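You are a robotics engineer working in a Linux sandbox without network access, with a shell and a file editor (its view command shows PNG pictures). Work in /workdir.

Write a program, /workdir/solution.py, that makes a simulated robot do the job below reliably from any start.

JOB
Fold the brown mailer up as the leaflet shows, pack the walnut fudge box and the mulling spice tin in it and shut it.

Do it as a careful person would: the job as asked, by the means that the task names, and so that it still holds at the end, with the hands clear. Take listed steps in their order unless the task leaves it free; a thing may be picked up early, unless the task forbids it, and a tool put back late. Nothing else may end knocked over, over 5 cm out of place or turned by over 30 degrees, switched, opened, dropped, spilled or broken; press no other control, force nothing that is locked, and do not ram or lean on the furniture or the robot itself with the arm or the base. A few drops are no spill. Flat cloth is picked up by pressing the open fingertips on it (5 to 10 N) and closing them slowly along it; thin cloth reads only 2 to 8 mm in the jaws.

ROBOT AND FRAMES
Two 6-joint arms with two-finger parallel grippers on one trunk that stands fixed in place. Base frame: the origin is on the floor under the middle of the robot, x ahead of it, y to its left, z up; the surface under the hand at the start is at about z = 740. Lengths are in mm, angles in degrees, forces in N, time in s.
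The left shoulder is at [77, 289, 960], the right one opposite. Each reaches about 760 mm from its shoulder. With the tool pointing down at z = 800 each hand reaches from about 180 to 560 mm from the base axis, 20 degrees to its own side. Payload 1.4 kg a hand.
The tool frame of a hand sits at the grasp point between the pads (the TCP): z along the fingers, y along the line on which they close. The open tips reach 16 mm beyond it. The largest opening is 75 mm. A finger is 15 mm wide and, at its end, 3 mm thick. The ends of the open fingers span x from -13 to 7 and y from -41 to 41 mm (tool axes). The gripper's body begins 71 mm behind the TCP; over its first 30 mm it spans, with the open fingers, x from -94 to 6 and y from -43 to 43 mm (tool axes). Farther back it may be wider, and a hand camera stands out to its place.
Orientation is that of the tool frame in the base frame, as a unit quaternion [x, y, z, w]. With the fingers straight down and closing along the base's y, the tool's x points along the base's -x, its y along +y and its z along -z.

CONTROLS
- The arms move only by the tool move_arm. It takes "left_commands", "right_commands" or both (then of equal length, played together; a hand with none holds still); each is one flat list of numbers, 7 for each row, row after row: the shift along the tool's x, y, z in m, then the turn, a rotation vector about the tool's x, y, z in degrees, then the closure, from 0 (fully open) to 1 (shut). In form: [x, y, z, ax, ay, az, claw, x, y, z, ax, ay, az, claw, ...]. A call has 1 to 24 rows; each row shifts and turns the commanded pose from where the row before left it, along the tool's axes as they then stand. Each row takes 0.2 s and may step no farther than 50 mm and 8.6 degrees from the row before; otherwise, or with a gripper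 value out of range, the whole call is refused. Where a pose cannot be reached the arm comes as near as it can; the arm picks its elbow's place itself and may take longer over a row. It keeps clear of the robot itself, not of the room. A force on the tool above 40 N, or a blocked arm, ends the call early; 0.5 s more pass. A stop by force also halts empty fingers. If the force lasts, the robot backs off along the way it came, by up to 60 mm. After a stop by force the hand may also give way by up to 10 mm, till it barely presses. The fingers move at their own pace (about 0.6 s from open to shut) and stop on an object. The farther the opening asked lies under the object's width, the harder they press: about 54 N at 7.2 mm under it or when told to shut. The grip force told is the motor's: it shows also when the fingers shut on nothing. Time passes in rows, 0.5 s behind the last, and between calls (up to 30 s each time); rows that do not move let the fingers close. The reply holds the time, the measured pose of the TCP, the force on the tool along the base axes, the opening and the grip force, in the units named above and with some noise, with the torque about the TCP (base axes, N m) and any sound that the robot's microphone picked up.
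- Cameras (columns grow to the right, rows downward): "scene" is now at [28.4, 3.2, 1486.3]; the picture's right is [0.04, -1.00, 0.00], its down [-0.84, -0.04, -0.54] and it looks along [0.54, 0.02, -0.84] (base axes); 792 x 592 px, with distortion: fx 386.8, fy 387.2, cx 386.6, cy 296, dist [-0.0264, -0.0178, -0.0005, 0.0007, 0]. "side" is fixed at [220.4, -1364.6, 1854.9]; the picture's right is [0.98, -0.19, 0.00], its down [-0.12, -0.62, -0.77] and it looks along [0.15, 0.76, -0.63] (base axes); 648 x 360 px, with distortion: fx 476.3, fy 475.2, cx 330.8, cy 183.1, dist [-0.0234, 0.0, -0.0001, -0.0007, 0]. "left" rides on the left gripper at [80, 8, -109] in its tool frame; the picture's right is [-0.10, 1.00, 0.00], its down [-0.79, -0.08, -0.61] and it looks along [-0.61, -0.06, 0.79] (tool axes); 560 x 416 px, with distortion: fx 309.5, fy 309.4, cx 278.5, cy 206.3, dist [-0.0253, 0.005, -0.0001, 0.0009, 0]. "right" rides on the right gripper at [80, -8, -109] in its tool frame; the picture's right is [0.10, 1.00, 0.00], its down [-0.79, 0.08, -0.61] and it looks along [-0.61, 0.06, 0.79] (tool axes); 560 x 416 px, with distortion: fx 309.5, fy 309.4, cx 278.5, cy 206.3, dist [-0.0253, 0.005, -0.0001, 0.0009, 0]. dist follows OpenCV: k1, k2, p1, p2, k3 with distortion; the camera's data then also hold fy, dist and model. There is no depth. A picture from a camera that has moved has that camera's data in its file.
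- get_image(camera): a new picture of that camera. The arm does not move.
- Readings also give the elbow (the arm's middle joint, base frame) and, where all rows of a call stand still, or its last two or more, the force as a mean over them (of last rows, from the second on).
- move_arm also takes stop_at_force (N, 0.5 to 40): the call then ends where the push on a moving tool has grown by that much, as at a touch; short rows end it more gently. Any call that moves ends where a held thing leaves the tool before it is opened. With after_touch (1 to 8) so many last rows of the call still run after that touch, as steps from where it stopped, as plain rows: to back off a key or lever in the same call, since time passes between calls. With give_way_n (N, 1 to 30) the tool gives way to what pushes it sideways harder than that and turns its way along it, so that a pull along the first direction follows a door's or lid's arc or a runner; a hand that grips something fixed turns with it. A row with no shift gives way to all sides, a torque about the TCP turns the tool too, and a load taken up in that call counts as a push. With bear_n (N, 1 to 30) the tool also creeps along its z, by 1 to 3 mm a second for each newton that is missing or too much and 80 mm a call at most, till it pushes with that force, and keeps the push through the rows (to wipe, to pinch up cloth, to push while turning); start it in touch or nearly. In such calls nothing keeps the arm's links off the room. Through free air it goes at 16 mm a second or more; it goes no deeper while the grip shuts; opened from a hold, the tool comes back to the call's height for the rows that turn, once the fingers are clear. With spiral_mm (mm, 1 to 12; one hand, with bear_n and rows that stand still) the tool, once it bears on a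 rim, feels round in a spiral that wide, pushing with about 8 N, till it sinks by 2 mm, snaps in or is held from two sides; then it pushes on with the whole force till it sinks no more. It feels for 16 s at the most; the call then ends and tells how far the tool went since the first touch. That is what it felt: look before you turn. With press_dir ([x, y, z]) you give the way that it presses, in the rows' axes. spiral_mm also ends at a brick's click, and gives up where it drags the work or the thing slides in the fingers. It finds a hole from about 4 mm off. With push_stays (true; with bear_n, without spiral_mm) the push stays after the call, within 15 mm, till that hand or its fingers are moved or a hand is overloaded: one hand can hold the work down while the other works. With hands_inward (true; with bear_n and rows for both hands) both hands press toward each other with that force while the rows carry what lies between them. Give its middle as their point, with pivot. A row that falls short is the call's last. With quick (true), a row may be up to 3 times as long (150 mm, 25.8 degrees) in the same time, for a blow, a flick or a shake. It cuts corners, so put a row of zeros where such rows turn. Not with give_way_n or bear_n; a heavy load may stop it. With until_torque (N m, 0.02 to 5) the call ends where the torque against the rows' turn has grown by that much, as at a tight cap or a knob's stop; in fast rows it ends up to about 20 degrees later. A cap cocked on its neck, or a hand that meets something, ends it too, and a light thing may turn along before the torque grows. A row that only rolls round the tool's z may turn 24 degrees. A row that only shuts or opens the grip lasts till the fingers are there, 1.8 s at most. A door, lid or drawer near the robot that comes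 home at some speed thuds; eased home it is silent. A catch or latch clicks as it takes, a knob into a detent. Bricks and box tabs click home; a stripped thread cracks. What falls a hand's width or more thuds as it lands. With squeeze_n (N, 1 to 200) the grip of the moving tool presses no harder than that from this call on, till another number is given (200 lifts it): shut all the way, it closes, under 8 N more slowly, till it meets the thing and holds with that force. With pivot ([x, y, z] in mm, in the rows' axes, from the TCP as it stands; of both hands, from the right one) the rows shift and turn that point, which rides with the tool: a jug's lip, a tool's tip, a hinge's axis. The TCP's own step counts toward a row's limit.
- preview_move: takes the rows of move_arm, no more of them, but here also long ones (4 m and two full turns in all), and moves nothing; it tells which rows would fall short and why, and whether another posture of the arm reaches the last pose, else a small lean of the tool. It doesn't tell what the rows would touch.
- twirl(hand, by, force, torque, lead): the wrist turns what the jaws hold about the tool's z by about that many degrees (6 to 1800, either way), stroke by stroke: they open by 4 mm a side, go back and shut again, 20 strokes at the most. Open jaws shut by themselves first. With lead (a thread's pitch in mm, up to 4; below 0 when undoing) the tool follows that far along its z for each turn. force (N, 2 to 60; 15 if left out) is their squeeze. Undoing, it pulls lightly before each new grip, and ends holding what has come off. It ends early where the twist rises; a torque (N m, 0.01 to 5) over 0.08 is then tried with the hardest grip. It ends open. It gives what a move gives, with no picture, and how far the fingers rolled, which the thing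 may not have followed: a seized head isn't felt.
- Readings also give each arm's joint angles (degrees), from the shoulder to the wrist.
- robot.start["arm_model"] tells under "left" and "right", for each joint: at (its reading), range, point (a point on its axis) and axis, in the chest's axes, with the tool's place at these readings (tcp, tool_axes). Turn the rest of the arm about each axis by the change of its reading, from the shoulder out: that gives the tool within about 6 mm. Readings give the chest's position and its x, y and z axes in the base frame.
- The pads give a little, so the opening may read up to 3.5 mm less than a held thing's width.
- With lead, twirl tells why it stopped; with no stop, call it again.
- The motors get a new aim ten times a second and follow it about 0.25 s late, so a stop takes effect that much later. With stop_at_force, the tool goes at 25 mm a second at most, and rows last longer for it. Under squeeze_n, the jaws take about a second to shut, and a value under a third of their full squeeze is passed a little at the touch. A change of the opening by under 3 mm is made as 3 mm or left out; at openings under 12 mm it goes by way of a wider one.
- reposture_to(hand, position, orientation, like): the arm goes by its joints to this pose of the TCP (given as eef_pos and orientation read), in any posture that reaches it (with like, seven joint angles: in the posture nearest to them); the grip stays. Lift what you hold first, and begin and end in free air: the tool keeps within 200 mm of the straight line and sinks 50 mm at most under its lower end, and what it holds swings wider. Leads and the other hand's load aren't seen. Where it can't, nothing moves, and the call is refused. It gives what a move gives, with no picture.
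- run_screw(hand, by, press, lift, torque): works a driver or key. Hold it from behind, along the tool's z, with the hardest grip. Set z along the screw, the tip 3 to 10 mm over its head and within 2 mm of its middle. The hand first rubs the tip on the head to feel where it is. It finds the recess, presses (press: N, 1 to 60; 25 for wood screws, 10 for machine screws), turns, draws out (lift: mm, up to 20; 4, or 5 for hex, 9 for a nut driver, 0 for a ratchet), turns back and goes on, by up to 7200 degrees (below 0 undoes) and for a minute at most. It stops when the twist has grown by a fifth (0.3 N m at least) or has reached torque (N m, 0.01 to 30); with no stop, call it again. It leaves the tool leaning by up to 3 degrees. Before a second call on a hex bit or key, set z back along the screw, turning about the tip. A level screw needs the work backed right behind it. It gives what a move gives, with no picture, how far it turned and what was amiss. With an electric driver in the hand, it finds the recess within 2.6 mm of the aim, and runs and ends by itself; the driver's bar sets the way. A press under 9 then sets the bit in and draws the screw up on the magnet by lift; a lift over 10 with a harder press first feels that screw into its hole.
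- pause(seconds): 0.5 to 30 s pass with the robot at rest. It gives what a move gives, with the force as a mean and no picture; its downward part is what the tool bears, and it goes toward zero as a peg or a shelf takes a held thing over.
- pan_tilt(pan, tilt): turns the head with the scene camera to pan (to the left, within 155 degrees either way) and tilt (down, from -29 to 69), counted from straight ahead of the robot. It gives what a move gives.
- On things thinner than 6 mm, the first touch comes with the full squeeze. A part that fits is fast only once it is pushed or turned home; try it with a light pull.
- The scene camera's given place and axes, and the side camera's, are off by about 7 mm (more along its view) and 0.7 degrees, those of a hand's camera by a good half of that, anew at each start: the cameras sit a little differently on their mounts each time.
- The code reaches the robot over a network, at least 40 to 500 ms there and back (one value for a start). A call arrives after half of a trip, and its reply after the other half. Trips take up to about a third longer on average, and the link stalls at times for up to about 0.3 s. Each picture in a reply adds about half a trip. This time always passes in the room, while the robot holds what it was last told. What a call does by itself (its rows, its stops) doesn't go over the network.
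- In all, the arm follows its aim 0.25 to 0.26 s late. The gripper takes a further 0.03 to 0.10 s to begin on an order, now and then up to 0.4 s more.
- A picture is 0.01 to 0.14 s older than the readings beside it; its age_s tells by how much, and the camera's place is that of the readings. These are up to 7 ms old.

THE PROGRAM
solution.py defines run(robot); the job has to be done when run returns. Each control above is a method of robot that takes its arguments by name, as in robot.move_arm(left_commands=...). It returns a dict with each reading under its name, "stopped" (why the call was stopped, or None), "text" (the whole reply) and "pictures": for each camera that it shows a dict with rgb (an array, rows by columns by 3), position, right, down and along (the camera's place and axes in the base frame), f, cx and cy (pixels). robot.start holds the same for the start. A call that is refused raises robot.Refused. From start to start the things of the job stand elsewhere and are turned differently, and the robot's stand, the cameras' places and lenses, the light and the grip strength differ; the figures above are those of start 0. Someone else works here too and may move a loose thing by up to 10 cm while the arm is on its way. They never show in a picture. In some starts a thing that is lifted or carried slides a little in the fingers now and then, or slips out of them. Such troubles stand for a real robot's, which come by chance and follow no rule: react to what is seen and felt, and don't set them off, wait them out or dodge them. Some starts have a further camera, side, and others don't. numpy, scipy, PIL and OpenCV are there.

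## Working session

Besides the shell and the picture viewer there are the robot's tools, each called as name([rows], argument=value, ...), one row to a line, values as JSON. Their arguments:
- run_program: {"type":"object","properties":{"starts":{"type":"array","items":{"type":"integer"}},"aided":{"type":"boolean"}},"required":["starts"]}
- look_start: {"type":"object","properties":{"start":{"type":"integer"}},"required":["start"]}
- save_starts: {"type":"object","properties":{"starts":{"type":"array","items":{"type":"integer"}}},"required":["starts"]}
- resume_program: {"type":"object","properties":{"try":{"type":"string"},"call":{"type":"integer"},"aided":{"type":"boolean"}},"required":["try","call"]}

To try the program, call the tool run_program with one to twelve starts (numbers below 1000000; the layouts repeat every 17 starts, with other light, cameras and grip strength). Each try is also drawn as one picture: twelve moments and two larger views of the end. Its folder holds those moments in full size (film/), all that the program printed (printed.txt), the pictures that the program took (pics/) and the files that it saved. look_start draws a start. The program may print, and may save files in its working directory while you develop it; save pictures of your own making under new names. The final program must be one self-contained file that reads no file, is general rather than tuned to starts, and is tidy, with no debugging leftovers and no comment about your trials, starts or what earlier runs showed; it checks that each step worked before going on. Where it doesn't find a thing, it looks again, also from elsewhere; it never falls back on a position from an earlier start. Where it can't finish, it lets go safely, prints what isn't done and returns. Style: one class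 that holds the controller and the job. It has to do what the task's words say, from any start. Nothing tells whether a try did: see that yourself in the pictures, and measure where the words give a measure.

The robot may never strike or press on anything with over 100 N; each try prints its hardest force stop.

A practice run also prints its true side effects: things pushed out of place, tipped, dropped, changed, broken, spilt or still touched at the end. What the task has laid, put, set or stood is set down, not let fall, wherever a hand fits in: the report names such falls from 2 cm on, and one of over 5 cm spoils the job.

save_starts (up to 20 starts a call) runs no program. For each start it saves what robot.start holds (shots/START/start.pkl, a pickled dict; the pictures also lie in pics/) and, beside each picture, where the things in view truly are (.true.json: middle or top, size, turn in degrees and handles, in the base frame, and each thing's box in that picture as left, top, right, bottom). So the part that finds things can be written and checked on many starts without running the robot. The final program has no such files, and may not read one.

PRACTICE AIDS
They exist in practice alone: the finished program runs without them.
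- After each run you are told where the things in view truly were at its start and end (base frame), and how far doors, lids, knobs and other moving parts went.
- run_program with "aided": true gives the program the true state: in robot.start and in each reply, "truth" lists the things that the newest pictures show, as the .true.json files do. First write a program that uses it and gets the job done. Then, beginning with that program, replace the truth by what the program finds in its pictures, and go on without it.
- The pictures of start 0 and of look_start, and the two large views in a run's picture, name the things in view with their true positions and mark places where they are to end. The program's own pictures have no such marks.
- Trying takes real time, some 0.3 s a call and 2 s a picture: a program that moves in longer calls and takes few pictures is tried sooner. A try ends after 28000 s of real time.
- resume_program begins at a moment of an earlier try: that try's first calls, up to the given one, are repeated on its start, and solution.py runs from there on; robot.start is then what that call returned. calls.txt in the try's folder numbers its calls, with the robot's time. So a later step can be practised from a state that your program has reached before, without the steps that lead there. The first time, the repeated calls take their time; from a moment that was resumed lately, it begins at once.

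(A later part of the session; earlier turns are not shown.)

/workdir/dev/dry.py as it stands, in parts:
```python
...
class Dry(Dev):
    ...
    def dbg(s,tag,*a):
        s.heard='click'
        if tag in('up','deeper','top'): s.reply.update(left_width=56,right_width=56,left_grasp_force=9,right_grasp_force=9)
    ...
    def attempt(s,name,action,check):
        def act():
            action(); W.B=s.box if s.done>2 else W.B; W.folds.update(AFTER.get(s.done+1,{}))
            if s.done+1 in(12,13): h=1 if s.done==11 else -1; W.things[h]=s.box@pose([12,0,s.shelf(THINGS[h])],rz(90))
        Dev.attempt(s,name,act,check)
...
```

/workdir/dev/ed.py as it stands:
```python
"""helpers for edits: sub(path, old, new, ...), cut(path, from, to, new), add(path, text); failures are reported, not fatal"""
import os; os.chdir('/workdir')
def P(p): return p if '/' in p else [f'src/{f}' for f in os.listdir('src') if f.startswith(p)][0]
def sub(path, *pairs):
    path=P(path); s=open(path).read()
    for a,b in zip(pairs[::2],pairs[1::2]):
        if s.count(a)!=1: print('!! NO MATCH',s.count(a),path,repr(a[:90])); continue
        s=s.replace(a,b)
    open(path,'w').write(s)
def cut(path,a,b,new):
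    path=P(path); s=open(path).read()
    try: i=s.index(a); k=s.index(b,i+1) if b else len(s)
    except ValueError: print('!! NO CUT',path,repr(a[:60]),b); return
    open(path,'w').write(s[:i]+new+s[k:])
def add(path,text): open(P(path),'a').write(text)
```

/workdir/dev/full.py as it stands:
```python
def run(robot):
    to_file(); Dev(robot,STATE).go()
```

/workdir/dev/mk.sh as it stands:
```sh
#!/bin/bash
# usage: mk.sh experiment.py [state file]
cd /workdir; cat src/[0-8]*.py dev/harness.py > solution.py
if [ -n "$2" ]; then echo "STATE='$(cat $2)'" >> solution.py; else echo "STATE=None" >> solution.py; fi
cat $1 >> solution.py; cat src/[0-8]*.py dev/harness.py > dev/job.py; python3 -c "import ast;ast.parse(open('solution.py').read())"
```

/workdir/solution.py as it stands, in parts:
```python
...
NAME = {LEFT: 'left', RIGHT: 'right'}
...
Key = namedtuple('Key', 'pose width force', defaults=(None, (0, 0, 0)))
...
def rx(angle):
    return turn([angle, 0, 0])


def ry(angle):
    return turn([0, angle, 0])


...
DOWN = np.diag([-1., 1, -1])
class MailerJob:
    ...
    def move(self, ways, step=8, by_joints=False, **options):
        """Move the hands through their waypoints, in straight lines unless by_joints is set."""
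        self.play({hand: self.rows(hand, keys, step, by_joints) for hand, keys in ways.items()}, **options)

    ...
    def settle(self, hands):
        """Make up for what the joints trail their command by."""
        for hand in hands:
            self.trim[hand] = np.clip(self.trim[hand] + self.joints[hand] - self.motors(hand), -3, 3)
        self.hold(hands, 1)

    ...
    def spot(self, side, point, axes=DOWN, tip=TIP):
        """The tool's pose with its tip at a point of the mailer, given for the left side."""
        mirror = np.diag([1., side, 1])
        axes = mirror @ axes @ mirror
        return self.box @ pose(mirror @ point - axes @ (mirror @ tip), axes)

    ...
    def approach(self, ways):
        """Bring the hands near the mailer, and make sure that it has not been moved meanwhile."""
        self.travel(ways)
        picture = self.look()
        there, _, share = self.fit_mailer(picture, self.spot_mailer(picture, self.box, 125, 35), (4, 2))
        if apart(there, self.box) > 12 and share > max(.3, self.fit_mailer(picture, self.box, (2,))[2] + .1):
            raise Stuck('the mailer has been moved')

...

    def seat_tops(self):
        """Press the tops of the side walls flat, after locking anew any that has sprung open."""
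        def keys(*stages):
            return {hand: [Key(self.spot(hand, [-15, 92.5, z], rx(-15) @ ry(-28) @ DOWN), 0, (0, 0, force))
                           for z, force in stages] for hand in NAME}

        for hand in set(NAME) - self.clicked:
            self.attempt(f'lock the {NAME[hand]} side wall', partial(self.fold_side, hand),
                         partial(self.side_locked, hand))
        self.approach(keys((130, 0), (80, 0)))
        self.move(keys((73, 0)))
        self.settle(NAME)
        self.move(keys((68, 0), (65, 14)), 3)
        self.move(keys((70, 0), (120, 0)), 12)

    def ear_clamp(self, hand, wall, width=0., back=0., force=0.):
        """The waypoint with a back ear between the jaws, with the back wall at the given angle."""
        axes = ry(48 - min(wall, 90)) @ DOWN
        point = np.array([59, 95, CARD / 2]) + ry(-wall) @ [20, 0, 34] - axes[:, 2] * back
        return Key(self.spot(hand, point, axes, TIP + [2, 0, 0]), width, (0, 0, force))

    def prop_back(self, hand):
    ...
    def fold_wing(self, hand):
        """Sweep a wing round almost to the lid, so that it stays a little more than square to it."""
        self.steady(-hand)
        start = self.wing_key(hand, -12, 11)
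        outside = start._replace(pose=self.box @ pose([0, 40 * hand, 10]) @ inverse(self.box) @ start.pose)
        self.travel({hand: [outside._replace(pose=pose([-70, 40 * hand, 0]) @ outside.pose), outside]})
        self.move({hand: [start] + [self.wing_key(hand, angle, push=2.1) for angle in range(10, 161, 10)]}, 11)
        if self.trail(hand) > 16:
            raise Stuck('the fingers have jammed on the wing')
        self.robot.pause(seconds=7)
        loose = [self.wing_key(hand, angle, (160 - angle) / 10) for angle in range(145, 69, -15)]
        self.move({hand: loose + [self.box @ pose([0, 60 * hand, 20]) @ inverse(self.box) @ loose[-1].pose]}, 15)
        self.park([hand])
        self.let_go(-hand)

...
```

```bash
cd /workdir; cp -r src src_079; cp solution.py tmp/solution_079.py
cat > /tmp/e.py <<'EOF'
from ed import *
cut('6','    def seat_tops(self):','    def ear_clamp','''    def seat_tops(self):
        """Press the tops of the side walls flat, after locking anew any that has sprung open.

        They are so narrow that a fingertip may miss them, so each is pressed at two places across it."""
        def keys(v, *stages):
            return {hand: [Key(self.spot(hand, [-15, v, z], rx(-15) @ ry(-28) @ DOWN), 0, (0, 0, force))
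                           for z, force in stages] for hand in NAME}

        for hand in set(NAME) - self.clicked:
            self.attempt(f'lock the {NAME[hand]} side wall', partial(self.fold_side, hand),
                         partial(self.side_locked, hand))
        self.approach(keys(95, (130, 0), (80, 0)))
        for v in 95, 92.5:
            self.move(keys(v, (73, 0)))
            self.settle(NAME)
            self.move(keys(v, (68, 0), (65, 14)), 3)
            self.dbg('seated')
            self.move(keys(v, (70, 0), (78, 0)), 12)
        self.move(keys(92.5, (120, 0)), 12)

''')
sub('7','push=2.1) for angle in range(10, 161, 10)]','push=2.1) for angle in range(14, 155, 10)]')
EOF
cd dev; PYTHONPATH=.:$PYTHONPATH python3 /tmp/e.py; cd ..; dev/mk.sh dev/full.py; cd dev; timeout 500 python3 dry.py 4 2>&1 | tail -1 | cut -c380-; python3 final.py
```

```text
  wingR=96 | survey 0.94  lid=90 tuck=90 | LOG 1:1 2:1 3:1 4:1 5:1 6:1 7:1 8:1 9:1 10:1 11:1 12:1 13:1 14:1 15:1 16:1 17:1 t 707.5 | LOG  done 17 t 707.5 | sim | 708
1585 lines
```

run_program(starts=[108,109,110,111,112,113,114,115,116,117,118], aided=false)

```text
start 108: the program ran to its end; ended at 225 s after 170 calls; force stops 0; side effects: none; picture: runs/080_start108/film.png
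truly, at the start (base frame, mm): brown mailer middle [427.0, 8.0, 741.0], turned -85.0 degrees; walnut fudge box middle [492.0, 307.0, 750.0], turned -92.0 degrees; brown mailer inside top [431.0, 9.0, 743.0], turned -85.0 degrees; mulling spice tin middle [454.0, -302.0, 749.0], turned -99.0 degrees; brown mailer left front ear middle [329.0, 122.0, 741.0], turned to -0.0 degrees (shut 90.0, open 0.0); brown mailer left outer wall middle [417.0, 138.0, 741.0], turned to -0.0 degrees (shut 90.0, open 0.0); brown mailer left wall top middle [414.0, 173.0, 741.0], turned to 0.0 degrees (shut 90.0, open 0.0); brown mailer front wall middle [337.0, 1.0, 741.0], turned to 0.0 degrees (shut 90.0, open 0.0); brown mailer left inner wall middle [411.0, 207.0, 741.0], turned to 0.0 degrees (shut 90.0, open 0.0); brown mailer left back ear middle [506.0, 136.0, 741.0], turned to 0.0 degrees (shut 90.0, open 0.0); brown mailer back wall middle [518.0, 15.0, 741.0], turned to -0.0 degrees (shut 90.0, open 0.0); brown mailer right front ear middle [348.0, -120.0, 741.0], turned to -0.0 degrees (shut 90.0, open 0.0); brown mailer right outer wall middle [438.0, -121.0, 741.0], turned to -0.0 degrees (shut 90.0, open 0.0); brown mailer left lid wing middle [598.0, 133.0, 741.0], turned to 0.0 degrees (shut 90.0, open 0.0); brown mailer right wall top middle [440.0, -156.0, 741.0], turned to 0.0 degrees (shut 90.0, open 0.0); brown mailer lid middle [606.0, 23.0, 741.0], turned to -0.0 degrees (shut 90.0, open 0.0)
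truly, at the end (base frame, mm): brown mailer middle [427.0, 8.0, 742.0], turned -85.0 degrees; walnut fudge box middle [585.0, 282.0, 750.0], turned -94.0 degrees; brown mailer inside top [431.0, 9.0, 743.0], turned -85.0 degrees; mulling spice tin middle [454.0, -302.0, 749.0], turned -99.0 degrees; brown mailer left inner wall middle [411.0, 207.0, 742.0], turned to -0.0 degrees (shut 90.0, open 0.0); brown mailer left wall top middle [414.0, 173.0, 742.0], turned to 0.0 degrees (shut 90.0, open 0.0); brown mailer right inner wall middle [443.0, -190.0, 742.0], turned to 0.0 degrees (shut 90.0, open 0.0); brown mailer left front ear middle [329.0, 122.0, 742.0], turned to 0.0 degrees (shut 90.0, open 0.0); brown mailer left outer wall middle [417.0, 138.0, 742.0], turned to 0.0 degrees (shut 90.0, open 0.0); brown mailer right wall top middle [440.0, -156.0, 742.0], turned to -0.0 degrees (shut 90.0, open 0.0); brown mailer right front ear middle [348.0, -120.0, 742.0], turned to 0.0 degrees (shut 90.0, open 0.0); brown mailer right outer wall middle [438.0, -121.0, 742.0], turned to -0.0 degrees (shut 90.0, open 0.0); brown mailer left back ear middle [506.0, 136.0, 742.0], turned to 0.0 degrees (shut 90.0, open 0.0); teal t-shirt middle [656.0, -579.0, 774.0], its own corners (two of the hem, then the upper outer ends) [[656.0, -648.0, 742.0], [657.0, -591.0, 741.0], [750.0, -551.0, 741.0], [575.0, -638.0, 745.0]], the middle of its top edge [662.0, -488.0, 741.0], 21% lying open
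truly, parts that move: brown mailer left front ear turns from 90 (shut) to 0 (open) degrees: -0 at the start, -0 to -0 on the way, 0 at the end; brown mailer left outer wall turns from 90 (shut) to 0 (open) degrees: -0 at the start, -0 to -0 on the way, 0 at the end; brown mailer left wall top turns from 90 (shut) to 0 (open) degrees: 0 at the start, 0 to 0 on the way, 0 at the end; brown mailer front wall turns from 90 (shut) to 0 (open) degrees: 0 at the start, 0 to 0 on the way, -0 at the end; brown mailer left inner wall turns from 90 (shut) to 0 (open) degrees: 0 at the start, 0 to 0 on the way, -0 at the end; brown mailer left back ear turns from 90 (shut) to 0 (open) degrees: 0 at the start, 0 to 0 on the way, 0 at the end; brown mailer back wall turns from 90 (shut) to 0 (open) degrees: -0 at the start, -0 to -0 on the way, -0 at the end; brown mailer right front ear turns from 90 (shut) to 0 (open) degrees: -0 at the start, -0 to -0 on the way, 0 at the end
clear the way: the walnut fudge box is not where it was
clear the way: the left hand cannot reach its goal
clear the way: the left hand cannot reach its goal
clear the way: the left hand cannot reach its goal
clear the way: the left hand cannot reach its goal
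Stopped, because it did not work in 5 tries. Not done: clear the way, lay the blank square, raise the back wall, raise the front wall, fold the left ears in, fold the right ears in, lock the right side wall, lock the left side wall, press the side walls home, pack the walnut fudge box, pack the mulling spice tin, fold the tuck flap, fold the left wing, fold the right wing, shut the lid.

start 109: the program ran to its end; ended at 1123 s after 534 calls; force stops 0; side effects: none; picture: runs/080_start109/film.png
truly, at the start (base frame, mm): brown mailer middle [393.0, 77.0, 741.0], turned -70.0 degrees; walnut fudge box middle [396.0, 364.0, 750.0], turned -81.0 degrees; brown mailer inside top [397.0, 78.0, 743.0], turned -70.0 degrees; mulling spice tin middle [414.0, -250.0, 749.0], turned -60.0 degrees; brown mailer left wall top middle [336.0, 231.0, 741.0], turned to 0.0 degrees (shut 90.0, open 0.0); brown mailer left outer wall middle [348.0, 199.0, 741.0], turned to -0.0 degrees (shut 90.0, open 0.0); brown mailer left inner wall middle [324.0, 264.0, 741.0], turned to 0.0 degrees (shut 90.0, open 0.0); brown mailer right front ear middle [351.0, -68.0, 741.0], turned to -0.0 degrees (shut 90.0, open 0.0); brown mailer left front ear middle [267.0, 160.0, 741.0], turned to -0.0 degrees (shut 90.0, open 0.0); brown mailer front wall middle [308.0, 46.0, 741.0], turned to 0.0 degrees (shut 90.0, open 0.0); brown mailer left back ear middle [435.0, 221.0, 741.0], turned to 0.0 degrees (shut 90.0, open 0.0); brown mailer right outer wall middle [438.0, -45.0, 741.0], turned to -0.0 degrees (shut 90.0, open 0.0); brown mailer right wall top middle [450.0, -78.0, 741.0], turned to 0.0 degrees (shut 90.0, open 0.0); brown mailer back wall middle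 [478.0, 108.0, 741.0], turned to -0.0 degrees (shut 90.0, open 0.0); brown mailer left lid wing middle [524.0, 242.0, 741.0], turned to 0.0 degrees (shut 90.0, open 0.0); brown mailer right inner wall middle [462.0, -110.0, 741.0], turned to 0.0 degrees (shut 90.0, open 0.0)
truly, at the end (base frame, mm): brown mailer middle [407.0, -3.0, 741.0], turned -90.0 degrees; walnut fudge box middle [418.0, -2.0, 753.0], turned -91.0 degrees; mulling spice tin middle [417.0, -5.0, 772.0], turned 90.0 degrees; teal t-shirt middle [606.0, -529.0, 774.0], its own corners (two of the hem, then the upper outer ends) [[606.0, -598.0, 742.0], [607.0, -541.0, 741.0], [700.0, -501.0, 741.0], [525.0, -588.0, 745.0]], the middle of its top edge [612.0, -438.0, 741.0], 21% lying open; brown mailer right wall top middle [407.0, -98.0, 804.0], turned to 93.7 degrees (shut 90.0, open 0.0); brown mailer left wall top middle [407.0, 93.0, 804.0], turned to 92.8 degrees (shut 90.0, open 0.0); brown mailer right front ear middle [374.0, -98.0, 772.0], turned to 89.5 degrees (shut 90.0, open 0.0); brown mailer left front ear middle [373.0, 92.0, 772.0], turned to 89.5 degrees (shut 90.0, open 0.0); brown mailer right outer wall middle [407.0, -101.0, 773.0], turned to 89.6 degrees (shut 90.0, open 0.0); brown mailer left outer wall middle [407.0, 96.0, 773.0], turned to 89.6 degrees (shut 90.0, open 0.0); brown mailer right inner wall middle [407.0, -94.0, 773.0], turned to 85.6 degrees (shut 90.0, open 0.0); brown mailer left inner wall middle [407.0, 89.0, 773.0], turned to 86.6 degrees (shut 90.0, open 0.0); brown mailer right lid wing middle [407.0, -88.0, 779.0], turned to 94.6 degrees (shut 90.0, open 0.0); brown mailer left lid wing middle [407.0, 82.0, 779.0], turned to 95.7 degrees (shut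 90.0, open 0.0); brown mailer right back ear middle [439.0, -98.0, 771.0], turned to 89.5 degrees (shut 90.0, open 0.0); brown mailer left back ear middle [439.0, 93.0, 771.0], turned to 89.5 degrees (shut 90.0, open 0.0)
truly, parts that move: brown mailer left wall top turns from 90 (shut) to 0 (open) degrees: 0 at the start, 0 to 98.7 on the way, 92.8 at the end; brown mailer left outer wall turns from 90 (shut) to 0 (open) degrees: -0 at the start, -2 to 90.4 on the way, 89.6 at the end; brown mailer left inner wall turns from 90 (shut) to 0 (open) degrees: 0 at the start, 0 to 104.3 on the way, 86.6 at the end; brown mailer right front ear turns from 90 (shut) to 0 (open) degrees: -0 at the start, -8.3 to 158.2 on the way, 89.5 at the end; brown mailer left front ear turns from 90 (shut) to 0 (open) degrees: -0 at the start, -9.4 to 157.1 on the way, 89.5 at the end; brown mailer front wall turns from 90 (shut) to 0 (open) degrees: 0 at the start, 0 to 140.3 on the way, 89.2 at the end; brown mailer left back ear turns from 90 (shut) to 0 (open) degrees: 0 at the start, 0 to 151.3 on the way, 89.5 at the end; brown mailer right outer wall turns from 90 (shut) to 0 (open) degrees: -0 at the start, -1.8 to 90.4 on the way, 89.6 at the end
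The mailer is folded, packed and shut.

start 110: the program ran to its end; ended at 1023 s after 576 calls; force stops 0; side effects: none; picture: runs/080_start110/film.png
truly, at the start (base frame, mm): brown mailer middle [320.0, 95.0, 741.0], turned -61.0 degrees; walnut fudge box middle [373.0, 409.0, 750.0], turned -83.0 degrees; brown mailer inside top [324.0, 97.0, 743.0], turned -61.0 degrees; mulling spice tin middle [393.0, -192.0, 749.0], turned -68.0 degrees; brown mailer right front ear middle [302.0, -55.0, 741.0], turned to -0.0 degrees (shut 90.0, open 0.0); brown mailer front wall middle [242.0, 51.0, 741.0], turned to 0.0 degrees (shut 90.0, open 0.0); brown mailer right outer wall middle [384.0, -19.0, 741.0], turned to -0.0 degrees (shut 90.0, open 0.0); brown mailer right wall top middle [401.0, -49.0, 741.0], turned to 0.0 degrees (shut 90.0, open 0.0); brown mailer right inner wall middle [418.0, -79.0, 741.0], turned to 0.0 degrees (shut 90.0, open 0.0); brown mailer right back ear middle [457.0, 33.0, 741.0], turned to 0.0 degrees (shut 90.0, open 0.0); brown mailer left front ear middle [183.0, 157.0, 741.0], turned to -0.0 degrees (shut 90.0, open 0.0); brown mailer back wall middle [399.0, 139.0, 741.0], turned to -0.0 degrees (shut 90.0, open 0.0); brown mailer left outer wall middle [257.0, 208.0, 741.0], turned to -0.0 degrees (shut 90.0, open 0.0); brown mailer left wall top middle [240.0, 239.0, 741.0], turned to 0.0 degrees (shut 90.0, open 0.0); brown mailer left back ear middle [339.0, 244.0, 741.0], turned to 0.0 degrees (shut 90.0, open 0.0); brown mailer right lid wing middle [531.0, 86.0, 741.0], turned to 0.0 degrees (shut 90.0, open 0.0)
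truly, at the end (base frame, mm): brown mailer middle [399.0, -5.0, 741.0], turned -90.0 degrees; walnut fudge box middle [409.0, -4.0, 753.0], turned -91.0 degrees; brown mailer inside top [403.0, -5.0, 743.0], turned -90.0 degrees; mulling spice tin middle [408.0, -6.0, 772.0], turned 90.0 degrees; teal t-shirt middle [556.0, -479.0, 774.0], its own corners (two of the hem, then the upper outer ends) [[556.0, -548.0, 742.0], [557.0, -491.0, 741.0], [650.0, -451.0, 741.0], [475.0, -538.0, 745.0]], the middle of its top edge [562.0, -388.0, 741.0], 21% lying open; brown mailer left wall top middle [398.0, 90.0, 804.0], turned to 92.8 degrees (shut 90.0, open 0.0); brown mailer right wall top middle [400.0, -100.0, 804.0], turned to 93.7 degrees (shut 90.0, open 0.0); brown mailer left front ear middle [365.0, 90.0, 772.0], turned to 89.5 degrees (shut 90.0, open 0.0); brown mailer right front ear middle [367.0, -100.0, 772.0], turned to 89.5 degrees (shut 90.0, open 0.0); brown mailer left outer wall middle [398.0, 94.0, 773.0], turned to 89.6 degrees (shut 90.0, open 0.0); brown mailer right outer wall middle [400.0, -103.0, 773.0], turned to 89.6 degrees (shut 90.0, open 0.0); brown mailer left inner wall middle [398.0, 86.0, 773.0], turned to 86.6 degrees (shut 90.0, open 0.0); brown mailer left lid wing middle [399.0, 81.0, 779.0], turned to 91.9 degrees (shut 90.0, open 0.0); brown mailer right inner wall middle [400.0, -96.0, 773.0], turned to 85.7 degrees (shut 90.0, open 0.0); brown mailer right lid wing middle [400.0, -90.0, 779.0], turned to 93.5 degrees (shut 90.0, open 0.0); brown mailer left back ear middle [431.0, 90.0, 771.0], turned to 89.5 degrees (shut 90.0, open 0.0)
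truly, parts that move: brown mailer right front ear turns from 90 (shut) to 0 (open) degrees: -0 at the start, -10.7 to 161.5 on the way, 89.5 at the end; brown mailer front wall turns from 90 (shut) to 0 (open) degrees: 0 at the start, 0 to 141.4 on the way, 89.4 at the end; brown mailer right outer wall turns from 90 (shut) to 0 (open) degrees: -0 at the start, -0.3 to 90.5 on the way, 89.6 at the end; brown mailer right wall top turns from 90 (shut) to 0 (open) degrees: 0 at the start, 0 to 94.8 on the way, 93.7 at the end; brown mailer right inner wall turns from 90 (shut) to 0 (open) degrees: 0 at the start, 0 to 110.2 on the way, 85.7 at the end; brown mailer right back ear turns from 90 (shut) to 0 (open) degrees: 0 at the start, -0.9 to 153.9 on the way, 89.5 at the end; brown mailer left front ear turns from 90 (shut) to 0 (open) degrees: -0 at the start, -11.7 to 159.1 on the way, 89.5 at the end; brown mailer back wall turns from 90 (shut) to 0 (open) degrees: -0 at the start, -0 to 131.4 on the way, 90.8 at the end
clear the way: the mulling spice tin is not in the jaws
The mailer is folded, packed and shut.

start 111: the program ran to its end; ended at 1165 s after 525 calls; force stops 0; side effects: none; picture: runs/080_start111/film.png
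truly, at the start (base frame, mm): brown mailer middle [405.0, -68.0, 741.0], turned -94.0 degrees; walnut fudge box middle [436.0, 265.0, 750.0], turned -119.0 degrees; brown mailer inside top [409.0, -68.0, 743.0], turned -94.0 degrees; mulling spice tin middle [462.0, -382.0, 749.0], turned -77.0 degrees; brown mailer left front ear middle [324.0, 59.0, 741.0], turned to -0.0 degrees (shut 90.0, open 0.0); brown mailer left wall top middle [416.0, 96.0, 741.0], turned to 0.0 degrees (shut 90.0, open 0.0); brown mailer left outer wall middle [414.0, 61.0, 741.0], turned to -0.0 degrees (shut 90.0, open 0.0); brown mailer left inner wall middle [418.0, 130.0, 741.0], turned to 0.0 degrees (shut 90.0, open 0.0); brown mailer front wall middle [315.0, -62.0, 741.0], turned to 0.0 degrees (shut 90.0, open 0.0); brown mailer right front ear middle [307.0, -183.0, 741.0], turned to -0.0 degrees (shut 90.0, open 0.0); brown mailer left back ear middle [502.0, 47.0, 741.0], turned to 0.0 degrees (shut 90.0, open 0.0); brown mailer right outer wall middle [396.0, -198.0, 741.0], turned to -0.0 degrees (shut 90.0, open 0.0); brown mailer right wall top middle [393.0, -233.0, 741.0], turned to 0.0 degrees (shut 90.0, open 0.0); brown mailer right inner wall middle [391.0, -267.0, 741.0], turned to 0.0 degrees (shut 90.0, open 0.0); brown mailer back wall middle [495.0, -74.0, 741.0], turned to -0.0 degrees (shut 90.0, open 0.0); brown mailer right back ear middle [485.0, -195.0, 741.0], turned to 0.0 degrees (shut 90.0, open 0.0)
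truly, at the end (base frame, mm): brown mailer middle [410.0, 5.0, 741.0], turned -90.0 degrees; walnut fudge box middle [421.0, 5.0, 753.0], turned 89.0 degrees; brown mailer inside top [414.0, 5.0, 743.0], turned -90.0 degrees; mulling spice tin middle [421.0, 3.0, 772.0], turned 88.0 degrees; brown mailer right wall top middle [410.0, -90.0, 805.0], turned to 87.0 degrees (shut 90.0, open 0.0); brown mailer right front ear middle [376.0, -90.0, 772.0], turned to 89.5 degrees (shut 90.0, open 0.0); brown mailer right outer wall middle [410.0, -93.0, 773.0], turned to 89.6 degrees (shut 90.0, open 0.0); brown mailer left wall top middle [411.0, 100.0, 804.0], turned to 92.7 degrees (shut 90.0, open 0.0); brown mailer right inner wall middle [410.0, -86.0, 774.0], turned to 92.3 degrees (shut 90.0, open 0.0); brown mailer right lid wing middle [410.0, -81.0, 779.0], turned to 91.6 degrees (shut 90.0, open 0.0); brown mailer left front ear middle [378.0, 100.0, 772.0], turned to 89.5 degrees (shut 90.0, open 0.0); brown mailer left outer wall middle [411.0, 104.0, 773.0], turned to 89.6 degrees (shut 90.0, open 0.0); brown mailer right back ear middle [442.0, -90.0, 771.0], turned to 89.5 degrees (shut 90.0, open 0.0); brown mailer left inner wall middle [411.0, 97.0, 773.0], turned to 86.6 degrees (shut 90.0, open 0.0); brown mailer left lid wing middle [411.0, 90.0, 779.0], turned to 95.1 degrees (shut 90.0, open 0.0); brown mailer left back ear middle [443.0, 100.0, 771.0], turned to 89.5 degrees (shut 90.0, open 0.0)
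truly, parts that move: brown mailer left front ear turns from 90 (shut) to 0 (open) degrees: -0 at the start, -12.7 to 158.7 on the way, 89.5 at the end; brown mailer left wall top turns from 90 (shut) to 0 (open) degrees: 0 at the start, 0 to 99.3 on the way, 92.7 at the end; brown mailer left outer wall turns from 90 (shut) to 0 (open) degrees: -0 at the start, -0.1 to 90.4 on the way, 89.6 at the end; brown mailer left inner wall turns from 90 (shut) to 0 (open) degrees: 0 at the start, 0 to 109.3 on the way, 86.6 at the end; brown mailer front wall turns from 90 (shut) to 0 (open) degrees: 0 at the start, 0 to 140.2 on the way, 89.2 at the end; brown mailer right front ear turns from 90 (shut) to 0 (open) degrees: -0 at the start, -8.2 to 158.4 on the way, 89.5 at the end; brown mailer left back ear turns from 90 (shut) to 0 (open) degrees: 0 at the start, -4 to 154.1 on the way, 89.5 at the end; brown mailer right outer wall turns from 90 (shut) to 0 (open) degrees: -0 at the start, -0 to 90.6 on the way, 89.6 at the end
The mailer is folded, packed and shut.

start 112: the program ran to its end; ended at 1183 s after 666 calls; force stops 0; side effects: none; picture: runs/080_start112/film.png
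truly, at the start (base frame, mm): brown mailer middle [329.0, 89.0, 741.0], turned -58.0 degrees; walnut fudge box middle [350.0, 386.0, 750.0], turned -91.0 degrees; brown mailer inside top [332.0, 92.0, 743.0], turned -58.0 degrees; mulling spice tin middle [342.0, -267.0, 749.0], turned -98.0 degrees; brown mailer right front ear middle [317.0, -60.0, 741.0], turned to -0.0 degrees (shut 90.0, open 0.0); brown mailer front wall middle [252.0, 42.0, 741.0], turned to 0.0 degrees (shut 90.0, open 0.0); brown mailer right outer wall middle [397.0, -21.0, 741.0], turned to -0.0 degrees (shut 90.0, open 0.0); brown mailer right wall top middle [416.0, -51.0, 741.0], turned to 0.0 degrees (shut 90.0, open 0.0); brown mailer right inner wall middle [434.0, -80.0, 741.0], turned to 0.0 degrees (shut 90.0, open 0.0); brown mailer left front ear middle [189.0, 145.0, 741.0], turned to -0.0 degrees (shut 90.0, open 0.0); brown mailer right back ear middle [468.0, 34.0, 741.0], turned to 0.0 degrees (shut 90.0, open 0.0); brown mailer back wall middle [406.0, 137.0, 741.0], turned to -0.0 degrees (shut 90.0, open 0.0); brown mailer left outer wall middle [260.0, 200.0, 741.0], turned to -0.0 degrees (shut 90.0, open 0.0); brown mailer left wall top middle [242.0, 230.0, 741.0], turned to 0.0 degrees (shut 90.0, open 0.0); brown mailer left back ear middle [341.0, 239.0, 741.0], turned to 0.0 degrees (shut 90.0, open 0.0); brown mailer left inner wall middle [224.0, 259.0, 741.0], turned to 0.0 degrees (shut 90.0, open 0.0)
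truly, at the end (base frame, mm): brown mailer middle [408.0, 5.0, 741.0], turned -89.0 degrees; walnut fudge box middle [419.0, 6.0, 753.0], turned -89.0 degrees; brown mailer inside top [412.0, 5.0, 743.0], turned -89.0 degrees; mulling spice tin middle [417.0, 2.0, 772.0], turned -90.0 degrees; teal t-shirt middle [556.0, -529.0, 774.0], its own corners (two of the hem, then the upper outer ends) [[556.0, -598.0, 742.0], [557.0, -541.0, 741.0], [650.0, -501.0, 741.0], [475.0, -588.0, 745.0]], the middle of its top edge [562.0, -438.0, 741.0], 21% lying open; brown mailer right wall top middle [409.0, -90.0, 804.0], turned to 93.1 degrees (shut 90.0, open 0.0); brown mailer left wall top middle [407.0, 100.0, 804.0], turned to 92.8 degrees (shut 90.0, open 0.0); brown mailer right front ear middle [376.0, -91.0, 772.0], turned to 89.5 degrees (shut 90.0, open 0.0); brown mailer left front ear middle [374.0, 99.0, 772.0], turned to 89.5 degrees (shut 90.0, open 0.0); brown mailer right outer wall middle [409.0, -94.0, 773.0], turned to 89.6 degrees (shut 90.0, open 0.0); brown mailer left outer wall middle [407.0, 103.0, 773.0], turned to 89.6 degrees (shut 90.0, open 0.0); brown mailer right inner wall middle [409.0, -87.0, 773.0], turned to 86.3 degrees (shut 90.0, open 0.0); brown mailer left inner wall middle [407.0, 96.0, 773.0], turned to 86.5 degrees (shut 90.0, open 0.0); brown mailer right lid wing middle [409.0, -80.0, 779.0], turned to 95.5 degrees (shut 90.0, open 0.0); brown mailer left lid wing middle [408.0, 90.0, 779.0], turned to 94.8 degrees (shut 90.0, open 0.0); brown mailer right back ear middle [441.0, -90.0, 771.0], turned to 89.5 degrees (shut 90.0, open 0.0)
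truly, parts that move: brown mailer right front ear turns from 90 (shut) to 0 (open) degrees: -0 at the start, -7.1 to 157.5 on the way, 89.5 at the end; brown mailer front wall turns from 90 (shut) to 0 (open) degrees: 0 at the start, 0 to 139.7 on the way, 89.2 at the end; brown mailer right outer wall turns from 90 (shut) to 0 (open) degrees: -0 at the start, -0 to 90.5 on the way, 89.6 at the end; brown mailer right wall top turns from 90 (shut) to 0 (open) degrees: 0 at the start, 0 to 94.2 on the way, 93.1 at the end; brown mailer right inner wall turns from 90 (shut) to 0 (open) degrees: 0 at the start, 0 to 111.6 on the way, 86.3 at the end; brown mailer left front ear turns from 90 (shut) to 0 (open) degrees: -0 at the start, -11.6 to 158.1 on the way, 89.5 at the end; brown mailer right back ear turns from 90 (shut) to 0 (open) degrees: 0 at the start, -3.8 to 157.4 on the way, 89.5 at the end; brown mailer back wall turns from 90 (shut) to 0 (open) degrees: -0 at the start, -0 to 132.8 on the way, 91.2 at the end
raise the back wall: a wall does not come off the table
raise the back wall: a wall does not come off the table
The mailer is folded, packed and shut.

start 113: the program ran to its end; ended at 1276 s after 728 calls; force stops 0; side effects: none; picture: runs/080_start113/film.png
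truly, at the start (base frame, mm): brown mailer middle [319.0, 28.0, 741.0], turned -129.0 degrees; walnut fudge box middle [363.0, 383.0, 750.0], turned -102.0 degrees; brown mailer inside top [322.0, 26.0, 743.0], turned -129.0 degrees; mulling spice tin middle [357.0, -271.0, 749.0], turned -78.0 degrees; brown mailer left front ear middle [326.0, 178.0, 741.0], turned to -0.0 degrees (shut 90.0, open 0.0); brown mailer right outer wall middle [237.0, -73.0, 741.0], turned to -0.0 degrees (shut 90.0, open 0.0); brown mailer right wall top middle [215.0, -100.0, 741.0], turned to 0.0 degrees (shut 90.0, open 0.0); brown mailer right back ear middle [312.0, -122.0, 741.0], turned to 0.0 degrees (shut 90.0, open 0.0); brown mailer right inner wall middle [194.0, -127.0, 741.0], turned to 0.0 degrees (shut 90.0, open 0.0); brown mailer left wall top middle [423.0, 156.0, 741.0], turned to 0.0 degrees (shut 90.0, open 0.0); brown mailer left outer wall middle [401.0, 129.0, 741.0], turned to -0.0 degrees (shut 90.0, open 0.0); brown mailer left inner wall middle [444.0, 183.0, 741.0], turned to 0.0 degrees (shut 90.0, open 0.0); brown mailer right front ear middle [174.0, -10.0, 741.0], turned to -0.0 degrees (shut 90.0, open 0.0); brown mailer back wall middle [390.0, -29.0, 741.0], turned to -0.0 degrees (shut 90.0, open 0.0); brown mailer front wall middle [249.0, 85.0, 741.0], turned to 0.0 degrees (shut 90.0, open 0.0); brown mailer right lid wing middle [390.0, -171.0, 741.0], turned to 0.0 degrees (shut 90.0, open 0.0)
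truly, at the end (base frame, mm): brown mailer middle [407.0, -6.0, 741.0], turned -91.0 degrees; walnut fudge box middle [418.0, -5.0, 753.0], turned 89.0 degrees; brown mailer inside top [411.0, -6.0, 743.0], turned -91.0 degrees; mulling spice tin middle [415.0, -5.0, 772.0], turned 89.0 degrees; teal t-shirt middle [556.0, -529.0, 774.0], its own corners (two of the hem, then the upper outer ends) [[556.0, -598.0, 742.0], [557.0, -541.0, 741.0], [650.0, -501.0, 741.0], [475.0, -588.0, 745.0]], the middle of its top edge [562.0, -438.0, 741.0], 21% lying open; brown mailer right wall top middle [405.0, -101.0, 804.0], turned to 92.7 degrees (shut 90.0, open 0.0); brown mailer right front ear middle [372.0, -100.0, 772.0], turned to 89.5 degrees (shut 90.0, open 0.0); brown mailer left wall top middle [408.0, 89.0, 805.0], turned to 87.7 degrees (shut 90.0, open 0.0); brown mailer right outer wall middle [405.0, -104.0, 773.0], turned to 89.6 degrees (shut 90.0, open 0.0); brown mailer left front ear middle [375.0, 90.0, 772.0], turned to 89.5 degrees (shut 90.0, open 0.0); brown mailer right inner wall middle [405.0, -97.0, 773.0], turned to 86.6 degrees (shut 90.0, open 0.0); brown mailer left outer wall middle [409.0, 93.0, 773.0], turned to 89.6 degrees (shut 90.0, open 0.0); brown mailer right lid wing middle [405.0, -91.0, 779.0], turned to 94.7 degrees (shut 90.0, open 0.0); brown mailer left inner wall middle [408.0, 86.0, 774.0], turned to 91.6 degrees (shut 90.0, open 0.0); brown mailer right back ear middle [437.0, -101.0, 771.0], turned to 89.5 degrees (shut 90.0, open 0.0); brown mailer left lid wing middle [409.0, 79.0, 779.0], turned to 94.3 degrees (shut 90.0, open 0.0)
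truly, parts that move: brown mailer left front ear turns from 90 (shut) to 0 (open) degrees: -0 at the start, -10.8 to 157.7 on the way, 89.5 at the end; brown mailer right outer wall turns from 90 (shut) to 0 (open) degrees: -0 at the start, -0.2 to 90.4 on the way, 89.6 at the end; brown mailer right wall top turns from 90 (shut) to 0 (open) degrees: 0 at the start, 0 to 94.1 on the way, 92.7 at the end; brown mailer right back ear turns from 90 (shut) to 0 (open) degrees: 0 at the start, -1 to 155.6 on the way, 89.5 at the end; brown mailer right inner wall turns from 90 (shut) to 0 (open) degrees: 0 at the start, 0 to 110.5 on the way, 86.6 at the end; brown mailer left wall top turns from 90 (shut) to 0 (open) degrees: 0 at the start, 0 to 99.2 on the way, 87.7 at the end; brown mailer left outer wall turns from 90 (shut) to 0 (open) degrees: -0 at the start, -3.8 to 90.4 on the way, 89.6 at the end; brown mailer left inner wall turns from 90 (shut) to 0 (open) degrees: 0 at the start, 0 to 102.4 on the way, 91.6 at the end
raise the back wall: a wall does not come off the table
raise the back wall: a wall does not come off the table
raise the back wall: a wall does not come off the table
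pack the walnut fudge box: the walnut fudge box is not where it was
The mailer is folded, packed and shut.

start 114: the program ran to its end; ended at 1153 s after 516 calls; force stops 0; side effects: none; picture: runs/080_start114/film.png
truly, at the start (base frame, mm): brown mailer middle [325.0, 164.0, 741.0], turned -85.0 degrees; walnut fudge box middle [372.0, 461.0, 750.0], turned -97.0 degrees; brown mailer inside top [329.0, 165.0, 743.0], turned -85.0 degrees; mulling spice tin middle [345.0, -169.0, 749.0], turned -118.0 degrees; brown mailer left inner wall middle [308.0, 363.0, 741.0], turned to 0.0 degrees (shut 90.0, open 0.0); brown mailer right front ear middle [247.0, 36.0, 741.0], turned to -0.0 degrees (shut 90.0, open 0.0); brown mailer left wall top middle [311.0, 329.0, 741.0], turned to 0.0 degrees (shut 90.0, open 0.0); brown mailer right wall top middle [339.0, 0.0, 741.0], turned to 0.0 degrees (shut 90.0, open 0.0); brown mailer right inner wall middle [342.0, -34.0, 741.0], turned to 0.0 degrees (shut 90.0, open 0.0); brown mailer right outer wall middle [336.0, 35.0, 741.0], turned to -0.0 degrees (shut 90.0, open 0.0); brown mailer left outer wall middle [314.0, 294.0, 741.0], turned to -0.0 degrees (shut 90.0, open 0.0); brown mailer left back ear middle [403.0, 293.0, 741.0], turned to 0.0 degrees (shut 90.0, open 0.0); brown mailer left front ear middle [226.0, 277.0, 741.0], turned to -0.0 degrees (shut 90.0, open 0.0); brown mailer right back ear middle [424.0, 51.0, 741.0], turned to 0.0 degrees (shut 90.0, open 0.0); brown mailer front wall middle [235.0, 157.0, 741.0], turned to 0.0 degrees (shut 90.0, open 0.0); brown mailer left lid wing middle [495.0, 290.0, 741.0], turned to 0.0 degrees (shut 90.0, open 0.0)
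truly, at the end (base frame, mm): brown mailer middle [407.0, -10.0, 741.0], turned -91.0 degrees; walnut fudge box middle [416.0, -7.0, 753.0], turned 89.0 degrees; brown mailer inside top [411.0, -10.0, 743.0], turned -91.0 degrees; mulling spice tin middle [417.0, -10.0, 772.0], turned -91.0 degrees; teal t-shirt middle [556.0, -429.0, 774.0], its own corners (two of the hem, then the upper outer ends) [[557.0, -498.0, 742.0], [557.0, -441.0, 741.0], [650.0, -401.0, 741.0], [475.0, -488.0, 745.0]], the middle of its top edge [562.0, -338.0, 741.0], 21% lying open; brown mailer right wall top middle [406.0, -105.0, 804.0], turned to 92.9 degrees (shut 90.0, open 0.0); brown mailer left wall top middle [408.0, 85.0, 804.0], turned to 91.9 degrees (shut 90.0, open 0.0); brown mailer right front ear middle [372.0, -105.0, 772.0], turned to 89.5 degrees (shut 90.0, open 0.0); brown mailer left front ear middle [375.0, 85.0, 772.0], turned to 89.5 degrees (shut 90.0, open 0.0); brown mailer right outer wall middle [406.0, -109.0, 773.0], turned to 89.6 degrees (shut 90.0, open 0.0); brown mailer left outer wall middle [408.0, 88.0, 773.0], turned to 89.6 degrees (shut 90.0, open 0.0); brown mailer right inner wall middle [406.0, -101.0, 773.0], turned to 86.5 degrees (shut 90.0, open 0.0); brown mailer left inner wall middle [408.0, 81.0, 773.0], turned to 87.4 degrees (shut 90.0, open 0.0); brown mailer left lid wing middle [408.0, 76.0, 779.0], turned to 93.4 degrees (shut 90.0, open 0.0); brown mailer right lid wing middle [406.0, -95.0, 779.0], turned to 95.8 degrees (shut 90.0, open 0.0); brown mailer right back ear middle [438.0, -106.0, 771.0], turned to 89.5 degrees (shut 90.0, open 0.0)
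truly, parts that move: brown mailer left inner wall turns from 90 (shut) to 0 (open) degrees: 0 at the start, 0 to 110.5 on the way, 87.4 at the end; brown mailer right front ear turns from 90 (shut) to 0 (open) degrees: -0 at the start, -9.7 to 159.8 on the way, 89.5 at the end; brown mailer left wall top turns from 90 (shut) to 0 (open) degrees: 0 at the start, 0 to 99.1 on the way, 91.9 at the end; brown mailer right wall top turns from 90 (shut) to 0 (open) degrees: 0 at the start, 0 to 94 on the way, 92.9 at the end; brown mailer right inner wall turns from 90 (shut) to 0 (open) degrees: 0 at the start, 0 to 109.6 on the way, 86.5 at the end; brown mailer right outer wall turns from 90 (shut) to 0 (open) degrees: -0 at the start, -3.5 to 90.5 on the way, 89.6 at the end; brown mailer left outer wall turns from 90 (shut) to 0 (open) degrees: -0 at the start, -4.5 to 90.4 on the way, 89.6 at the end; brown mailer left back ear turns from 90 (shut) to 0 (open) degrees: 0 at the start, -0.8 to 151 on the way, 89.5 at the end
The mailer is folded, packed and shut.

start 115: the program ran to its end; ended at 1012 s after 521 calls; force stops 0; side effects: none; picture: runs/080_start115/film.png
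truly, at the start (base frame, mm): brown mailer middle [303.0, -9.0, 741.0], turned -91.0 degrees; walnut fudge box middle [345.0, 327.0, 750.0], turned -78.0 degrees; brown mailer inside top [307.0, -9.0, 743.0], turned -91.0 degrees; mulling spice tin middle [355.0, -322.0, 749.0], turned -82.0 degrees; brown mailer right wall top middle [300.0, -174.0, 741.0], turned to 0.0 degrees (shut 90.0, open 0.0); brown mailer right outer wall middle [301.0, -139.0, 741.0], turned to -0.0 degrees (shut 90.0, open 0.0); brown mailer right inner wall middle [299.0, -208.0, 741.0], turned to 0.0 degrees (shut 90.0, open 0.0); brown mailer right front ear middle [212.0, -129.0, 741.0], turned to -0.0 degrees (shut 90.0, open 0.0); brown mailer right back ear middle [390.0, -131.0, 741.0], turned to 0.0 degrees (shut 90.0, open 0.0); brown mailer left front ear middle [216.0, 114.0, 741.0], turned to -0.0 degrees (shut 90.0, open 0.0); brown mailer left outer wall middle [305.0, 121.0, 741.0], turned to -0.0 degrees (shut 90.0, open 0.0); brown mailer left wall top middle [305.0, 156.0, 741.0], turned to 0.0 degrees (shut 90.0, open 0.0); brown mailer left inner wall middle [306.0, 190.0, 741.0], turned to 0.0 degrees (shut 90.0, open 0.0); brown mailer front wall middle [212.0, -7.0, 741.0], turned to 0.0 degrees (shut 90.0, open 0.0); brown mailer back wall middle [393.0, -10.0, 741.0], turned to -0.0 degrees (shut 90.0, open 0.0); brown mailer left back ear middle [394.0, 111.0, 741.0], turned to 0.0 degrees (shut 90.0, open 0.0)
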